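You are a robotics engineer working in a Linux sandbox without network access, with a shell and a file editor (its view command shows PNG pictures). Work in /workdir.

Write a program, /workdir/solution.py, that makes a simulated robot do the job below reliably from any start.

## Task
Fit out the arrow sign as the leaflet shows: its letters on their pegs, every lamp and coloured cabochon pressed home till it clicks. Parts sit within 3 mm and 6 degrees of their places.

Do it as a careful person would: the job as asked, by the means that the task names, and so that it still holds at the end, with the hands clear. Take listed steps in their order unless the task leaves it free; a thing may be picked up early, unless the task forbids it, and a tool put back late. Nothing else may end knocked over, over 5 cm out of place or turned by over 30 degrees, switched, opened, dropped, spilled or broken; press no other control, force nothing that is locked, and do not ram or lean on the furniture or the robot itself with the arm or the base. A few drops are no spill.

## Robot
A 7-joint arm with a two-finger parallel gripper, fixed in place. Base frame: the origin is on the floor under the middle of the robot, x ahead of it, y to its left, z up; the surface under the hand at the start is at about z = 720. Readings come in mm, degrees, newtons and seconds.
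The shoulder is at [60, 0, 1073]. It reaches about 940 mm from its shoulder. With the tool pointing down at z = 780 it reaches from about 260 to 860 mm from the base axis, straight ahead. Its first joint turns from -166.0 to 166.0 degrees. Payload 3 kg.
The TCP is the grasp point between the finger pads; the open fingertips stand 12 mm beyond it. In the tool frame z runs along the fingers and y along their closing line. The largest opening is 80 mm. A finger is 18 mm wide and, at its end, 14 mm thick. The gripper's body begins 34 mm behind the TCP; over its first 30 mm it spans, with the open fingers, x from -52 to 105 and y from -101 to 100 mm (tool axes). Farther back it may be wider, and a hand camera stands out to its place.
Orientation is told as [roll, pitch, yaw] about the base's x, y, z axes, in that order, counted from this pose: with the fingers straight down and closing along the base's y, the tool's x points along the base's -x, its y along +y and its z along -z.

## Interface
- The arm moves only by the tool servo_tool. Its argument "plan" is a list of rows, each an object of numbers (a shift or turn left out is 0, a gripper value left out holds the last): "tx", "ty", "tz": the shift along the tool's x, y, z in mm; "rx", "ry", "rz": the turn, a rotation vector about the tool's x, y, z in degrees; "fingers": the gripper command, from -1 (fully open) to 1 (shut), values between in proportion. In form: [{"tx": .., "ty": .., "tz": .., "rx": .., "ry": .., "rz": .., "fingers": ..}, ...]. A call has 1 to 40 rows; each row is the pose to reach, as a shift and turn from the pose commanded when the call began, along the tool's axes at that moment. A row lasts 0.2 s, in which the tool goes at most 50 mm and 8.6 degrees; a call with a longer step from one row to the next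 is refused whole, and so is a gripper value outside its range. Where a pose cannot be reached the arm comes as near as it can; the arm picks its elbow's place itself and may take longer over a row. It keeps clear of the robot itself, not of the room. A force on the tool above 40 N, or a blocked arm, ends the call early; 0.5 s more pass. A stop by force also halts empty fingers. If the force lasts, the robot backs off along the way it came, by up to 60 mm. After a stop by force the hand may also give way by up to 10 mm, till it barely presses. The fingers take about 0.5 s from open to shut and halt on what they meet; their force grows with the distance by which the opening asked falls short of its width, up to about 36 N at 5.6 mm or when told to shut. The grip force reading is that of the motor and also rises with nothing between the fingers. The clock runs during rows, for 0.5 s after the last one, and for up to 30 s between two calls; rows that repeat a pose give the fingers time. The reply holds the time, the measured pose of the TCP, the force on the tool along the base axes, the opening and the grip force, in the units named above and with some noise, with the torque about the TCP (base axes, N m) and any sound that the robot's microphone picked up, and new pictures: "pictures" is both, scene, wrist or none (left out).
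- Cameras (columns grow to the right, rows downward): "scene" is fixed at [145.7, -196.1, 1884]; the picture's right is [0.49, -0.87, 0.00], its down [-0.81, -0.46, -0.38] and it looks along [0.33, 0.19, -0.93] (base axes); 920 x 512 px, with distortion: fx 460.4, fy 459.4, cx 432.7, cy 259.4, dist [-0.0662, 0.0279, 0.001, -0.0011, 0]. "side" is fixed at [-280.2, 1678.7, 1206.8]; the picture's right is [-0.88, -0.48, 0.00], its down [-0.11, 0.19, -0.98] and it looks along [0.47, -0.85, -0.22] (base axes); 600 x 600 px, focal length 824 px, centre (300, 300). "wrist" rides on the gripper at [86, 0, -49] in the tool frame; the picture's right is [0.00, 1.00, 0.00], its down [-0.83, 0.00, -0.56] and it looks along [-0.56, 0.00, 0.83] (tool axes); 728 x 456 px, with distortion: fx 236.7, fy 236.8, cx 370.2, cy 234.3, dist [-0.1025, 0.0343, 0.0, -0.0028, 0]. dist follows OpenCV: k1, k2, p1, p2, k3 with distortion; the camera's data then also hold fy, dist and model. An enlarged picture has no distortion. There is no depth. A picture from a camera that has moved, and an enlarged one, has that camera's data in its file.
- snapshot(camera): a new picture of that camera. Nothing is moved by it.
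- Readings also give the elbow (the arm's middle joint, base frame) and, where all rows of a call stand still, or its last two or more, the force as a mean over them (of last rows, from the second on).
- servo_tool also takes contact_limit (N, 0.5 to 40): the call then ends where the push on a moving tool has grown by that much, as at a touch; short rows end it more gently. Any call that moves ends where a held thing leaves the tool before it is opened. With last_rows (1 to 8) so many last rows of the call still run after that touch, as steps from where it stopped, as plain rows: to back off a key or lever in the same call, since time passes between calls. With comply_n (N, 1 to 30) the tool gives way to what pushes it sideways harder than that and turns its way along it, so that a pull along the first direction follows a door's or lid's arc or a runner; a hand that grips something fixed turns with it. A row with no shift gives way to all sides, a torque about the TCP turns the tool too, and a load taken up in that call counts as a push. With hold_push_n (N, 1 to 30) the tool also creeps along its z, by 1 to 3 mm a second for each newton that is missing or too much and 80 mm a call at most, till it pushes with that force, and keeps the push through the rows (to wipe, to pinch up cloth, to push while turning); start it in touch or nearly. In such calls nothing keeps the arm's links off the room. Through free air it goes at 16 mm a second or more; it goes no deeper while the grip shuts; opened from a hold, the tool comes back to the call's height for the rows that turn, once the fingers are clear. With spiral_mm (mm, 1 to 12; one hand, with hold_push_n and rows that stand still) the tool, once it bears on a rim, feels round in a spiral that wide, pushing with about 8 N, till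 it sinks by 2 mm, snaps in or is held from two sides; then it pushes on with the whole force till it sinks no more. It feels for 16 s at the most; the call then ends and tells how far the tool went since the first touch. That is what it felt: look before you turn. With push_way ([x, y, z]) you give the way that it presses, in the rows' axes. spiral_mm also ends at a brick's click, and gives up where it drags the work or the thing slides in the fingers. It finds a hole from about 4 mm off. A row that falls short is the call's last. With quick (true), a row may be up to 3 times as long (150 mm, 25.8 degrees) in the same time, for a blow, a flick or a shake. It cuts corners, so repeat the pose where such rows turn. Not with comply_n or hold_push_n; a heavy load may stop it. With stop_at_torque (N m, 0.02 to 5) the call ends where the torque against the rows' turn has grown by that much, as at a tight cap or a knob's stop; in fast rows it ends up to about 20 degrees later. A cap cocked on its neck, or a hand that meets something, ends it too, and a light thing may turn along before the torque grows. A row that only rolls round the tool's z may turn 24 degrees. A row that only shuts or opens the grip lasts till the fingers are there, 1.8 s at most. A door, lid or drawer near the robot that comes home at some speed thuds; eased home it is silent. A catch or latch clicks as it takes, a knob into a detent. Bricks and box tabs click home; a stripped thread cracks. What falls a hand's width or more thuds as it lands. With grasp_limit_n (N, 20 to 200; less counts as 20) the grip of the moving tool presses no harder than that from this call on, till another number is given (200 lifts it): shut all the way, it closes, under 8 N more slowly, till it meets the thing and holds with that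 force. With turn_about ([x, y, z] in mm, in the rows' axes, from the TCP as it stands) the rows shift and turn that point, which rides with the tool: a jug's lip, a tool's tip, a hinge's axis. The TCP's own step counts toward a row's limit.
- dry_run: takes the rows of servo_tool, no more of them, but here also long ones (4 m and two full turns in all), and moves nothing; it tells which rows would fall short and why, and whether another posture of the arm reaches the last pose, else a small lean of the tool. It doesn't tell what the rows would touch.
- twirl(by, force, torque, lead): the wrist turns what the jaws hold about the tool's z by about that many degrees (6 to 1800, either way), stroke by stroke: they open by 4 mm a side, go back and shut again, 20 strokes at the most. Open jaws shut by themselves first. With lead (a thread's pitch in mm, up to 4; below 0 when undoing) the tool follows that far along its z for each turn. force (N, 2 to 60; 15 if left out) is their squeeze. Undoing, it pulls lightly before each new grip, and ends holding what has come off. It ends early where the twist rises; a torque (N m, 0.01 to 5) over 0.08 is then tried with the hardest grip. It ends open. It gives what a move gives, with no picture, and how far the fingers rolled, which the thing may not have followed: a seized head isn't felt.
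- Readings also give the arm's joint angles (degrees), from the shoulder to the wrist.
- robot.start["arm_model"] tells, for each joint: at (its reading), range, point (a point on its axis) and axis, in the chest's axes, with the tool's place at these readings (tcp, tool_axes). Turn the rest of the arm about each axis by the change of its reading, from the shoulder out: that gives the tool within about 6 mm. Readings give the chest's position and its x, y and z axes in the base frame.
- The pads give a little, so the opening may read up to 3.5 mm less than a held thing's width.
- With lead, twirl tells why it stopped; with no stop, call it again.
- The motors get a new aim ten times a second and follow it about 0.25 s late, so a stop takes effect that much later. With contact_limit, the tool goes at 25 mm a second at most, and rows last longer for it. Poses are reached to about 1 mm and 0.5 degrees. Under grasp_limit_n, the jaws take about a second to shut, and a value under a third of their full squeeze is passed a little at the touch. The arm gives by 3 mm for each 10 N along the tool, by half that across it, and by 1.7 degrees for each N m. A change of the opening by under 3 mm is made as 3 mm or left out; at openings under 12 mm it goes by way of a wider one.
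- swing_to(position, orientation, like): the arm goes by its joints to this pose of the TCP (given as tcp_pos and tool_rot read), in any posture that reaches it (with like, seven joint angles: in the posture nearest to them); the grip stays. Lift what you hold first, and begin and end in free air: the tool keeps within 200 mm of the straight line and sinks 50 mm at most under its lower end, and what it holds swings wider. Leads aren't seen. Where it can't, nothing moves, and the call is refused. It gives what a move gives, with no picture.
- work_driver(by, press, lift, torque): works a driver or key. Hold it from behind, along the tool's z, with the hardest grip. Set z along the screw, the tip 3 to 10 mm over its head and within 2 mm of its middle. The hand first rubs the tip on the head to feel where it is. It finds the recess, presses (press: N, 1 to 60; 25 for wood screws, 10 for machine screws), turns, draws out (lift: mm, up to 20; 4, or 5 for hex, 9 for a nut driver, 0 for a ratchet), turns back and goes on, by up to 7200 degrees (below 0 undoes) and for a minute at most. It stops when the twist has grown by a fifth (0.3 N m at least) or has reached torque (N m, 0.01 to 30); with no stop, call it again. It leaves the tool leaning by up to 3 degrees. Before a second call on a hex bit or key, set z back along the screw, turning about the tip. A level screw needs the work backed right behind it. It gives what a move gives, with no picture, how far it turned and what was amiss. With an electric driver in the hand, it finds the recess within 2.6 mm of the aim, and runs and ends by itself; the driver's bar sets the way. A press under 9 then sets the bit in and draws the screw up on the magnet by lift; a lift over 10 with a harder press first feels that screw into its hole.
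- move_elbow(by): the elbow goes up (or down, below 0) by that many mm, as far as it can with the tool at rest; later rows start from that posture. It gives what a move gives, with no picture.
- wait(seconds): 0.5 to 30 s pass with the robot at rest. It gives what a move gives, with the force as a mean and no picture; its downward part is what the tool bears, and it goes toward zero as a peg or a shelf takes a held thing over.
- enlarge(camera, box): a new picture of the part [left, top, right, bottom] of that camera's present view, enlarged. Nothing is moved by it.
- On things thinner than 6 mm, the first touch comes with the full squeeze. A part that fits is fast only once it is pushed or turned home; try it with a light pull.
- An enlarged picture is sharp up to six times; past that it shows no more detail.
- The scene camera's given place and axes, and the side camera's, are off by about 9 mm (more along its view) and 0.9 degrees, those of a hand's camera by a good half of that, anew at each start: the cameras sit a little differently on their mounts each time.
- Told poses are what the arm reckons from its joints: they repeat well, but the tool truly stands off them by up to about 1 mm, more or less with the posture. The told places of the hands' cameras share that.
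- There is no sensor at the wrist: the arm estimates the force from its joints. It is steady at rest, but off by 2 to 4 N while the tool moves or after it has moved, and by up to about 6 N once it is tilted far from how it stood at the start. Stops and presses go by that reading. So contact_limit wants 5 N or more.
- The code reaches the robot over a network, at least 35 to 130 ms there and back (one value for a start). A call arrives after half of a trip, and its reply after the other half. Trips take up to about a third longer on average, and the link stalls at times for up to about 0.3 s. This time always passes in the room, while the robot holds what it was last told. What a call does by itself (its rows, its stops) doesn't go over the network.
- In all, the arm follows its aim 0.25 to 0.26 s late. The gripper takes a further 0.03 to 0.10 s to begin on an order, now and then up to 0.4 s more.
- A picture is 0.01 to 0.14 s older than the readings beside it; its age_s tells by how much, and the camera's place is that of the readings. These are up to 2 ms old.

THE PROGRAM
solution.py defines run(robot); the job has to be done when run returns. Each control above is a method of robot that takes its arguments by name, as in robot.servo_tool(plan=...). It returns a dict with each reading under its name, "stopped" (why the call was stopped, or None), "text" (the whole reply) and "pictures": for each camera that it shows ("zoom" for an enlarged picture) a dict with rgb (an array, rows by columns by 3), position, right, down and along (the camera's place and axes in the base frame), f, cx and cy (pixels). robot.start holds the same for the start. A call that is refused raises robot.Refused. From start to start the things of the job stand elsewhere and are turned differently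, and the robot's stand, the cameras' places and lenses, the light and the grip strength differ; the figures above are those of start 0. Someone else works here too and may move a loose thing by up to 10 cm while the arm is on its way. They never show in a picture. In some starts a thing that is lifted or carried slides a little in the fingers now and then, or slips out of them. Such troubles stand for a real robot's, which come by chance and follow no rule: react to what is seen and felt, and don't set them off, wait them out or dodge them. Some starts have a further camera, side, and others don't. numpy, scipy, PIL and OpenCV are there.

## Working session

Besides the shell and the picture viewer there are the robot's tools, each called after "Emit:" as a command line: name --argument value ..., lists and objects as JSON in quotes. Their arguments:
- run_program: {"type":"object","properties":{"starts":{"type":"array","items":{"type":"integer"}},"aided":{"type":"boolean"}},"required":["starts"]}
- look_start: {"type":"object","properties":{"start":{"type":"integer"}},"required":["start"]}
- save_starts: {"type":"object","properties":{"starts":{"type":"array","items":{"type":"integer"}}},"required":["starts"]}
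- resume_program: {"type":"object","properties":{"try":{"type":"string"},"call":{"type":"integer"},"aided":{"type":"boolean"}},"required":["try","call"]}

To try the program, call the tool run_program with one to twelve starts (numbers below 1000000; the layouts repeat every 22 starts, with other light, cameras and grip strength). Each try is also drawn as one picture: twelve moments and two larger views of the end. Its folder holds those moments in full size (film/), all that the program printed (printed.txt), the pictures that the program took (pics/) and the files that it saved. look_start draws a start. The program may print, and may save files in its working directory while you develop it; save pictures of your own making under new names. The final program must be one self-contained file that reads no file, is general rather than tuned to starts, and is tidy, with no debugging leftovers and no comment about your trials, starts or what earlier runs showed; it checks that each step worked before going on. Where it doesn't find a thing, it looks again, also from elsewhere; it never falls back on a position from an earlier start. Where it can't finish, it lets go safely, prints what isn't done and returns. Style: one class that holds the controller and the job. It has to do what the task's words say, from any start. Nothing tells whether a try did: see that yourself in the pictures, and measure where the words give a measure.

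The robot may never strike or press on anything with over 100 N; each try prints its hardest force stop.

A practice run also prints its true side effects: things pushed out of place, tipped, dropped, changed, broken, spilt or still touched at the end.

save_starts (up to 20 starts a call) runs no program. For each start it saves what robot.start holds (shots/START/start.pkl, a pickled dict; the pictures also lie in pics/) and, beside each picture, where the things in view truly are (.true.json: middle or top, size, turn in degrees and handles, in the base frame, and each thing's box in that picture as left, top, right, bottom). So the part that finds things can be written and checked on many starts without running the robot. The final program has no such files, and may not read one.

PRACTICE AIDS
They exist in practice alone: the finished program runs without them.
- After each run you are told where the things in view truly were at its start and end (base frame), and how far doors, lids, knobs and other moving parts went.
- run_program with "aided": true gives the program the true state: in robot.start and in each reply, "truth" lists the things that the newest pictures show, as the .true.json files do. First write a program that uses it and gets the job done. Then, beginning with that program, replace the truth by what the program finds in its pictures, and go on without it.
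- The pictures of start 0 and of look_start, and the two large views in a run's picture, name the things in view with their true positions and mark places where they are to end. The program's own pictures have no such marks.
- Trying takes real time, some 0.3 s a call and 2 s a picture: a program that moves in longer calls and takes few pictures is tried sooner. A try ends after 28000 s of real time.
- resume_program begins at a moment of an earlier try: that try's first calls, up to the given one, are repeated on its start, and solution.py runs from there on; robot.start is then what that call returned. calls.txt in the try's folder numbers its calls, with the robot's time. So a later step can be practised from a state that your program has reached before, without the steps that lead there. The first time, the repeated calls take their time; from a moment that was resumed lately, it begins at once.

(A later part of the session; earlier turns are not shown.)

View /workdir/v/a.png

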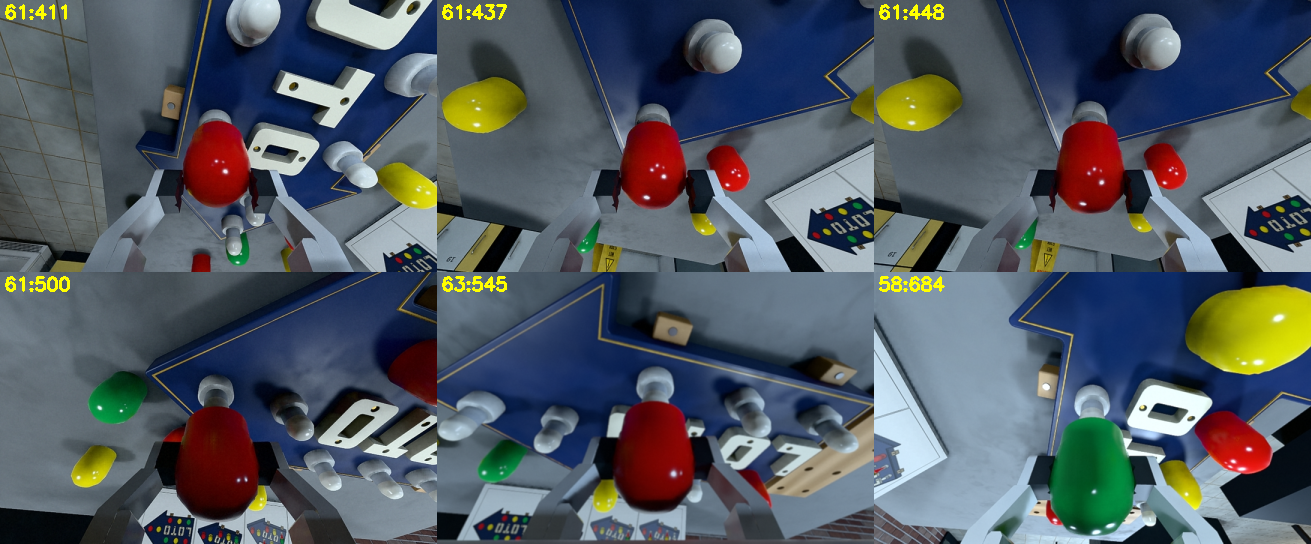

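```bash
cd /workdir && ls && wc -l src/*.py && cat build.sh && cat src/a_geometry.py src/b_kit.py
```

```text
__pycache__
ba0.py
ba1.py
ba2.py
ba3.py
ba4.py
build.sh
cal0.npy
cam.py
dev.py
dev_full.py
ed.py
edge.py
fitter.py
harness.py
kin.py
lay.pkl
lay.py
layouts.pkl
layouts2.pkl
mont.py
o1.txt
o2.txt
pics
runs
shots
show.py
signs.pkl
solution.py
src
src_v1
start0
stats.py
swings.pkl
t_calls.py
t_cleat.py
t_hand.py
t_lay.py
t_lay2.py
t_leaf.py
t_multi.py
t_pic.py
t_plan.py
t_prof.py
t_scan.py
t_sign.py
t_slip.py
t_stats.py
t_survey.py
t_swings.py
t_tight.py
t_view.py
t_x.py
t_yaw.py
v
x1.npy
x2.npy
  109 src/a_geometry.py
  104 src/b_kit.py
  229 src/c_vision.py
  194 src/d_arm.py
  343 src/e_job.py
   59 src/f_plan.py
  260 src/g_handle.py
    8 src/z_run.py
 1306 total
#!/bin/bash
cd /workdir; cat src/[a-z]_*.py > fitter.py
"""Fits out the arrow sign: the letters LOTO, eight lamps, then red, yellow and green cabochons.

Lengths are in mm and angles in degrees. Poses are 4x4 matrices in the base frame.
"""
import functools
import itertools
from types import SimpleNamespace as Record

import cv2
import numpy as np
from scipy.spatial.transform import Rotation

UP = np.array([0.0, 0.0, 1.0])


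# ---------------------------------------------------------------- geometry

def pose(shift=(0, 0, 0), turn=(0, 0, 0)):
    """Pose(s) from a shift and a rotation vector."""
    shift, turn = np.broadcast_arrays(np.asarray(shift, float), np.asarray(turn, float))
    result = np.zeros(shift.shape[:-1] + (4, 4))
    matrices = Rotation.from_rotvec(np.radians(turn).reshape(-1, 3)).as_matrix()
    result[..., :3, :3] = matrices.reshape(shift.shape[:-1] + (3, 3))
    result[..., :3, 3] = shift
    result[..., 3, 3] = 1
    return result


def yawed(angle):
    return pose(turn=np.multiply.outer(angle, UP))


def pitched(angle):
    return pose(turn=np.multiply.outer(angle, (0, 1, 0)))


def raised(place, height):
    return pose(height * UP) @ place


def inverse(place):
    return np.linalg.inv(place)


def carried(place, points):
    """Points of a body, given in its own axes, once the body has that pose."""
    return np.asarray(points, float) @ place[..., :3, :3].swapaxes(-1, -2) + place[..., None, :3, 3]


def step_between(start, end):
    """Shift and rotation vector from one pose to another, in the first one's axes."""
    change = inverse(start) @ end
    return change[:3, 3], Rotation.from_matrix(change[:3, :3]).as_rotvec(degrees=True)


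def apart(first, second):
    return np.linalg.norm(first[..., :3, 3] - second[..., :3, 3], axis=-1)


def heading(place):
    return np.degrees(np.arctan2(place[1, 0], place[0, 0]))


def twist(first, second):
    """The angle between two orientations."""
    trace = np.sum(first[..., :3, :3] * second[..., :3, :3], axis=(-1, -2))
    return np.degrees(np.arccos(np.clip((trace - 1) / 2, -1, 1)))


def level(polygon, z):
    return np.column_stack([polygon, np.full(len(polygon), float(z))])


def prism(polygon, bottom, top):
    return np.vstack([level(polygon, bottom), level(polygon, top)])


def lattice(xs, ys, zs):
    return np.array(list(itertools.product(xs, ys, zs)), float)


def circle(radius, centre=(0, 0), count=48):
    angle = np.arange(count) * 2 * np.pi / count
    return centre + radius * np.column_stack([np.cos(angle), np.sin(angle)])


def rounded_box(half_x, half_y, radius):
    arc = circle(1, count=24)
    return radius * arc + np.sign(np.roll(arc, -1, 0) + arc) * (half_x - radius, half_y - radius)


def lathe(profile, centre=(0, 0)):
    return np.vstack([level(circle(radius, centre), z) for radius, z in profile])


def mirrored(half):
    """A polygon from its half on one side of the x axis."""
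    return np.array(half + [(x, -y) for x, y in reversed(half) if y], float)


def relief(solids, corner, cell, size, ground=0.0):
    """Height map [y, x] of convex solids, each given by its corner points."""
    heights = np.full(size[::-1], ground, np.float32)
    for solid in sorted(solids, key=lambda points: points[:, 2].max()):
        outline = cv2.convexHull(np.round((solid[:, :2] - corner) / cell * 16).astype(np.int32))
        cv2.fillConvexPoly(heights, outline, float(solid[:, 2].max()), shift=4)
    return heights


# ---------------------------------------------------------------- the kit

TABLE_GUESS = 720.0
SIGN_HEIGHT, SOCKET_HEIGHT, RACK_HEIGHT = 30.0, 14.0, 18.0
SOCKETS = {(0, 70): "red", (89, 70): "yellow", (178, 70): "green", (263, 0): "yellow",
           (0, -70): "green", (89, -70): "yellow", (178, -70): "red", (337, 0): "red"}
LETTERS = {-10: "L", 56: "O", 122: "T", 188: "O"}
LETTER_HOLES = {"L": [(14, -25), (-17, 22)], "O": [(0, 25), (0, -25)], "T": [(0, 25), (0, -22)]}
RACK_HOLES = list(itertools.product((-27, 27), (-105, -35, 35, 105)))
COLOURS = ("red", "yellow", "green")
# How far above its seat a part meets its pegs or socket, and from what height it is aimed.
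ENTRIES = {"lamp": (12, 22), **dict.fromkeys(LETTER_HOLES, (10, 20)), **dict.fromkeys(COLOURS, (12, 48))}
STEPS = (("L", "O", "T"), ("lamp",), ("red",), ("yellow",), ("green",))


def shape(edges, solids, stencil, rests=(np.eye(4),), turns=360, height=0.0):
    """What is known of a kind of thing.

    edges: (points, is_hull, shade), the outlines that are brighter inside in that shade;
    solids: convex pieces; stencil: {shade: (filled solids, cut-out solids)} as seen from above at
    `height` over its support; rests: the ways it lies; turns: after how many degrees it looks alike.
    """
    return Record(edges=edges, solids=solids, stencil=stencil, rests=rests, turns=turns, height=height)


def letter_shape(kind, outline, strokes, eye=None):
    holes = [level(circle(3.6, hole, 24), 12) for hole in LETTER_HOLES[kind]]
    holes += [] if eye is None else [level(eye, 12)]
    edges = [(level(outline, 12), False, "white")] + [(hole, False, "dark") for hole in holes]
    return shape(edges, strokes, {"white": (strokes, holes)}, turns=360 if eye is None else 180, height=11)


def lamp_shape():
    pin = lathe([(4.4, -12), (5.5, -10.5), (5.5, 0)])
    body = lathe([(10, 0), (10, 11), (10.5, 17), (8.9, 22.3), (5.3, 25.9), (0, 27)])
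    return shape([(body, True, "white"), (pin, True, "brass")], [body, pin],
                 {"white": ([body], []), "brass": ([pin], [])},
                 rests=(pose((0, 0, 10.2), (0, 87.9, 0)),), height=11)


def cabochon_shape(colour):
    body = lathe([(20.9, 0), (21.7, 14), (21.8, 28), (20.8, 34), (19, 39.4), (15.4, 43.3), (11.7, 46.1), (3, 48.3)])
    rests = (np.eye(4), pose((-22, 0, 21.8), (0, 90, 0)))
    return shape([(body, True, colour)], [body], {colour: ([body], [])}, rests=rests, turns=1, height=24)


def sign_shape():
    board = [lattice((-49.5, 226), (-104.5, 104.5), (-SIGN_HEIGHT, 0)),
             prism(mirrored([(225.5, 148), (402, 0)]), -SIGN_HEIGHT, 0)]
    cleats = [lattice((x - 15, x + 15), (-124.5, 124.5), (-SIGN_HEIGHT, -8)) for x in (6, 175)]
    sockets = [lathe([(16, 0), (16, 12), (14.6, SOCKET_HEIGHT)], place) for place in SOCKETS]
    pegs = [lathe([(2.9, 0), (2.9, 10.3)], (x + dx, dy))
            for x, kind in LETTERS.items() for dx, dy in LETTER_HOLES[kind]]
    sign = shape([(socket, True, "white") for socket in sockets], board + cleats + sockets + pegs,
                 {"blue": (board, sockets)}, rests=(pose(SIGN_HEIGHT * UP),), height=SIGN_HEIGHT + 5)
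    sign.board, sign.sockets = board, sockets
    return sign


def rack_shape():
    block = lattice((-47, 47), (-130, 130), (-RACK_HEIGHT, 0))
    holes = [level(circle(6.6, hole, 24), 0) for hole in RACK_HOLES]
    return shape([(hole, False, "matt") for hole in holes], [block], {"brass": ([block], holes)},
                 rests=(pose(RACK_HEIGHT * UP),), turns=180, height=RACK_HEIGHT)


def leaflet_shape():
    """A card that leans back from its lower edge, with spots of its print and how bright they are."""
    half, length, slope = 210, 297, np.array([0, np.cos(np.radians(62)), np.sin(np.radians(62))])
    _, depth, top = length * slope
    steps = [lattice((-half, half), (depth * k / 9, depth + 100), (0, top * (k + 1) / 9)) for k in range(9)]
    leaflet = shape([], steps, {})
    spots, leaflet.brightness = [], []
    for x, (y, inks) in itertools.product(range(4), [(202, (0, 0.5, 0.5, 0.5)), (68, (0.5, 0.5, 0, 0))]):
        for dx, dy in itertools.product((-26, 0, 26), (-42, -8, 8, 42)):
            spots.append((100 * x - 155 + dx, 0, 0) + (y + dy - dx / 6) * slope)
            leaflet.brightness.append(inks[x] if abs(dy) < 20 else 1)
        spots.append((100 * x - 105, 0, 0) + (y + 20) * slope)
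        leaflet.brightness.append(1)
    leaflet.spots = np.array(spots)
    return leaflet


SHAPES = {
    "L": letter_shape("L", [(-25, 33), (-25, -33), (25, -33), (25, -17), (-9, -17), (-9, 33)],
                      [lattice((-25, -9), (-33, 33), (0, 12)), lattice((-25, 25), (-33, -17), (0, 12))]),
    "T": letter_shape("T", [(-25, 33), (-25, 17), (-8, 17), (-8, -33), (8, -33), (8, 17), (25, 17), (25, 33)],
                      [lattice((-8, 8), (-33, 33), (0, 12)), lattice((-25, 25), (17, 33), (0, 12))]),
    "O": letter_shape("O", rounded_box(25, 33, 9.2), [prism(rounded_box(25, 33, 9.2), 0, 12)],
                      eye=rounded_box(9, 17, 3)),
    "lamp": lamp_shape(), "sign": sign_shape(), "rack": rack_shape(), "leaflet": leaflet_shape(),
    **{colour: cabochon_shape(colour) for colour in COLOURS},
}


def solids_of(thing):
    return [carried(thing.pose, solid) for solid in SHAPES[thing.kind].solids]


def middle_of(thing):
    corners = np.vstack(solids_of(thing))
    return (corners.min(0) + corners.max(0)) / 2
```

```bash
cd /workdir && cat src/c_vision.py
```

```text
# ---------------------------------------------------------------- vision

# How far a fit may move a thing: along x, y, z, and about x, y, z.
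RESTING = (4, 4, 0.05, 0.05, 0.05, 12)
TUMBLED = (10, 10, 0.05, 0.05, 0.05, 40)
ANYHOW = (15, 15, 15, 2, 2, 4)
IN_HAND = (2.5, 0.6, 2.5, 0.7, 4, 0.7)
NEARLY_KNOWN = (1, 1, 0.4, 0.05, 0.05, 0.1)
ON_SEAT = (3, 3, 3, 2, 2, 4)
NEIGHBOURS = np.pad([[0]], 4, constant_values=1).astype(np.uint8)


def view_of(picture):
    """A picture as a camera pose, a lens, and images in which each material stands out."""
    red, green, blue = cv2.split(cv2.GaussianBlur(picture["rgb"].astype(np.float32), (0, 0), 0.8))
    white = np.minimum(np.minimum(red, green), blue)
    shades = {"white": white, "dark": -white, "brass": red - blue, "matt": -red,
              "blue": 120 * (blue - red) / (blue + red + 40)}
    tints = np.array([red - np.maximum(green, blue), np.minimum(red, green) - blue, green - np.maximum(red, blue)])
    shades.update(zip(COLOURS, np.maximum(tints, 0) * (tints == tints.max(0)) * 160 / (np.maximum(red, green) + 50)))
    eye = pose(picture["position"])
    axes = np.column_stack([picture["right"], picture["down"], picture["along"]])
    eye[:3, :3] = Rotation.from_matrix(axes).as_matrix()
    return Record(shades=shades, told_eye=eye, eye=eye, f=picture["f"],
                  centre=np.array([picture["cx"], picture["cy"]]) - 0.5, blind=np.zeros(white.shape, np.uint8))


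def project(view, points, eye=None):
    """Pixels and depths of points."""
    eye = view.eye if eye is None else eye
    local = (points - eye[:3, 3]) @ eye[:3, :3]
    return local[..., :2] / np.maximum(local[..., 2:], 1) * view.f + view.centre, local[..., 2]


def sample(image, pixels, outside=None):
    """Values of an image at an array [row, column, 2] of pixels."""
    border = cv2.BORDER_REPLICATE if outside is None else cv2.BORDER_CONSTANT
    return cv2.remap(image, np.clip(pixels, -9999, 9999).astype(np.float32), None, cv2.INTER_LINEAR,
                     borderMode=border, borderValue=outside or 0)


def hidden(view, points):
    return sample(view.blind, project(view, points)[0], outside=255) > 0


def behind(view, solids, margin=2):
    """The same view, blind where these solids stand in the picture."""
    blind = view.blind.copy()
    for solid in solids:
        pixels, depth = project(view, solid)
        if (depth > 5).sum() > 2:
            outline = cv2.convexHull(np.clip(pixels[depth > 5], -9999, 9999).round().astype(np.int32))
            cv2.fillConvexPoly(blind, outline, 255)
            cv2.polylines(blind, [outline], True, 255, 2 * margin + 1)
    return Record(**{**vars(view), "blind": blind})


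@functools.lru_cache(maxsize=None)
def stencils(kind, cell, turn_step, margin):
    """(pose, image) of a thing from above, in the middle of the image, for each way it may be turned."""
    form = SHAPES[kind]
    filled = carried(form.rests[0], np.vstack([s for solids, _ in form.stencil.values() for s in solids]))
    middle = np.r_[(filled.min(0) + filled.max(0))[:2] / 2, 0]
    result = []
    for angle in np.arange(0, form.turns, turn_step):
        turn = yawed(angle) @ pose(-middle)
        half = np.ceil((np.abs(carried(turn, filled)[:, :2]).max(0) + margin) / cell).astype(int)
        size = tuple(2 * half + 1)

        def cover(solids):
            flat = [level(carried(turn @ form.rests[0], solid)[:, :2], 1) for solid in solids]
            return relief(flat, -(half + 0.375) * cell, cell / 4, tuple(4 * np.array(size)))

        layers = [cv2.resize(cover(solids) * (1 - cover(cuts)), size, interpolation=cv2.INTER_AREA)
                  for solids, cuts in form.stencil.values()]
        result.append((turn, np.dstack(layers)))
    return result


def matches(view, kind, ground, cell, turn_step=10, margin=7, least=0.5, most=12):
    """Likely (score, pose) of a kind of thing that rests on `ground`, a grid [y, x, 3] of points."""
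    form = SHAPES[kind]
    points = ground + form.height * UP
    unseen = hidden(view, points)
    if unseen.all():
        return []
    pixels = project(view, points)[0]
    blur = 0.4 * cell * view.f / np.linalg.norm(points[~unseen].mean(0) - view.eye[:3, 3])
    image = np.dstack([sample(cv2.GaussianBlur(view.shades[shade], (0, 0), blur), pixels) for shade in form.stencil])
    image[unseen] = np.median(image[~unseen], axis=0)
    turned = stencils(kind, cell, turn_step, margin)

    def window(stencil):
        rows, columns = stencil.shape[0] // 2, stencil.shape[1] // 2
        return np.pad(image, ((rows, rows), (columns, columns), (0, 0)), "edge")

    scores = np.array([cv2.matchTemplate(window(stencil), stencil, cv2.TM_CCOEFF_NORMED) for _, stencil in turned])
    best = scores.max(0) * ~unseen
    found = []
    for y, x in np.argwhere((best > cv2.dilate(best, NEIGHBOURS)) & (best > least)):
        turn, stencil = turned[scores[:, y, x].argmax()]
        pattern = stencil - stencil.mean((0, 1))
        contrast = np.sum(window(stencil)[y:y + len(stencil), x:x + stencil.shape[1]] * pattern) / np.sum(pattern ** 2)
        if contrast > 18:
            found.append((best[y, x], pose(ground[y, x]) @ turn))
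    return sorted(found, key=lambda match: -match[0])[:most]


def match_leaflet(view, places):
    """The (score, pose) among these at which the picture looks most like the leaflet's print."""
    form = SHAPES["leaflet"]
    image = cv2.GaussianBlur(view.shades["white"], (0, 0), 6 * view.f / np.median(apart(view.eye, places)))
    image[view.blind > 0] = np.nan
    values = sample(image, project(view, carried(places, form.spots))[0], outside=np.nan)
    seen = np.isfinite(values)
    values = np.where(seen, values, np.nansum(values, 1, keepdims=True) / (seen.sum(1, keepdims=True) + 1e-6))
    values -= values.mean(1, keepdims=True)
    printed = form.brightness - np.mean(form.brightness)
    scores = values @ printed / np.sqrt((values ** 2 + 9).sum(1) * (printed ** 2).sum())
    return scores.max(), places[scores.argmax()]


def around(place, xs, ys, yaws):
    """Poses on a grid of shifts and turns about a pose."""
    grid = lattice(xs, ys, yaws)
    return place @ pose(grid * (1, 1, 0), grid * UP)


def trace(view, kind, place, reach):
    """Looks for a thing's outlines within `reach` of where they would be at that pose.

    Gives rows of (model point, image normal, pixel found), and the numbers of points in sight and in all.
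    """
    rows, in_sight, total = [np.zeros((0, 7))], 0, 0
    for points, is_hull, shade in SHAPES[kind].edges:
        pixels, depth = project(view, carried(place, points))
        if depth.min() < 15:
            total += 20
            continue
        first = cv2.convexHull(pixels.astype(np.float32), returnPoints=False)[:, 0] if is_hull else np.arange(len(points))
        second = np.roll(first, -1)
        sides = pixels[second] - pixels[first]
        lengths = np.linalg.norm(sides, axis=1) + 1e-9
        ends = np.cumsum(lengths)
        count = int(np.clip(ends[-1] / 4, 8, 150))
        along = (np.arange(count) + 0.5) * ends[-1] / count
        side = np.searchsorted(ends, along)
        share = ((ends[side] - along) / lengths[side])[:, None]
        model = points[first[side]] * share + points[second[side]] * (1 - share)
        winding = np.sign(np.sum(pixels[first, 0] * pixels[second, 1] - pixels[first, 1] * pixels[second, 0]))
        normal = winding * sides[side, ::-1] * (1, -1) / lengths[side, None]
        expected = project(view, carried(place, model))[0]
        span = max(1.5, reach * view.f / np.median(depth))
        offsets = np.arange(-span - 1.5, span + 1.51, 0.5)
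        lines = expected[:, None] + normal[:, None] * offsets[:, None]
        profile = sample(view.shades[shade], lines)
        slope, offsets = profile[:, :-2] - profile[:, 2:], offsets[1:-1]
        is_peak = (slope[:, 2:-2] >= slope[:, 1:-3]) & (slope[:, 2:-2] >= slope[:, 3:-1])
        peak = 2 + np.argmax(is_peak * slope[:, 2:-2] * np.exp(-0.5 * (offsets[2:-2] / span) ** 2), axis=1)
        before, top, after = (slope[np.arange(count), peak + k] for k in (-2, 0, 2))
        offset = offsets[peak] + np.clip(0.5 * (before - after) / np.minimum(before - 2 * top + after, -1e-6), -1, 1)
        visible = sample(view.blind, expected[:, None], outside=255)[:, 0] == 0
        good = visible & (top > 4) & is_peak[np.arange(count), peak - 2]
        rows.append(np.column_stack([model, normal, expected + normal * offset[:, None]])[good])
        in_sight, total = in_sight + visible.sum(), total + count
    return np.vstack(rows), in_sight, total


def misfit(view, marks, place, eye=None):
    """Distances in pixels from traced marks to the model's outlines."""
    return np.sum((project(view, carried(place, marks[:, :3]), eye)[0] - marks[:, 5:]) * marks[:, 3:5], axis=1)


def solve(residuals, spread, x):
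    """Robust least squares; `spread` tells how far from zero each unknown is likely to be."""
    for _ in range(2):
        errors = residuals(x)
        jacobian = np.column_stack([(residuals(x + nudge) - errors) * 1e3 for nudge in np.eye(len(x)) * 1e-3])
        change = np.zeros(len(x))
        for _ in range(4):
            left = errors + jacobian @ change
            scale = max(0.4, 1.5 * np.median(np.abs(left)))
            weighted = jacobian.T / ((1 + (left / scale) ** 2) * 2 * max(scale, 1)) ** 2
            change = -np.linalg.solve(weighted @ jacobian + np.diag(spread ** -2.0), weighted @ errors + x / spread ** 2)
        x = x + change
    return x


def fit(view, kind, guess, spread, reaches, pivot=None):
    """Shifts and turns a thing, in the axes of `pivot` (else upright ones), till its outlines meet the picture's.

    Gives its pose, the share of the visible outline that agrees, and the share that is visible.
    """
    pivot = pose(guess[:3, 3]) if pivot is None else pivot
    local = inverse(pivot) @ guess

    def placed(x):
        return pivot @ pose(x[:3], x[3:]) @ local

    x = np.zeros(6)
    for reach in reaches:
        marks, in_sight, total = trace(view, kind, placed(x), reach)
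        if len(marks) < 8:
            return Record(pose=guess, agrees=0.0, visible=in_sight / total, marks=marks)
        x = solve(lambda values: misfit(view, marks, placed(values)), np.array(spread, float), x)
    marks, in_sight, total = trace(view, kind, placed(x), reaches[-1])
    tolerance = max(0.8, 0.45 * view.f / apart(view.eye, guess))
    agreeing = np.sum(np.abs(misfit(view, marks, placed(x))) < tolerance)
    return Record(pose=placed(x), agrees=agreeing / max(in_sight, 1), visible=in_sight / total, marks=marks)


def fit_resting(view, kind, place):
    """The fit of a part at about this place; where its usual way to lie fits badly, the others are tried."""
    usual, *others = SHAPES[kind].rests
    best = fit(view, kind, place @ usual, RESTING, (4, 2.5, 1.5))
    needed = max(0.72, best.agrees + 0.2)
    for rest, angle in itertools.product(others, range(0, 360, 40) if needed < 1 else ()):
        found = fit(view, kind, place @ yawed(angle) @ rest, TUMBLED, (8, 6, 4, 2.5, 1.5), pivot=place)
        if found.agrees > needed:
            best, needed = found, found.agrees
    return best


def ground_grid(centre, half, cell):
    ticks = np.arange(-half, half + cell / 2, cell)
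    xs, ys = np.meshgrid(centre[0] + ticks, centre[1] + ticks)
    return np.dstack([xs, ys, np.full(xs.shape, float(centre[2]))])
```

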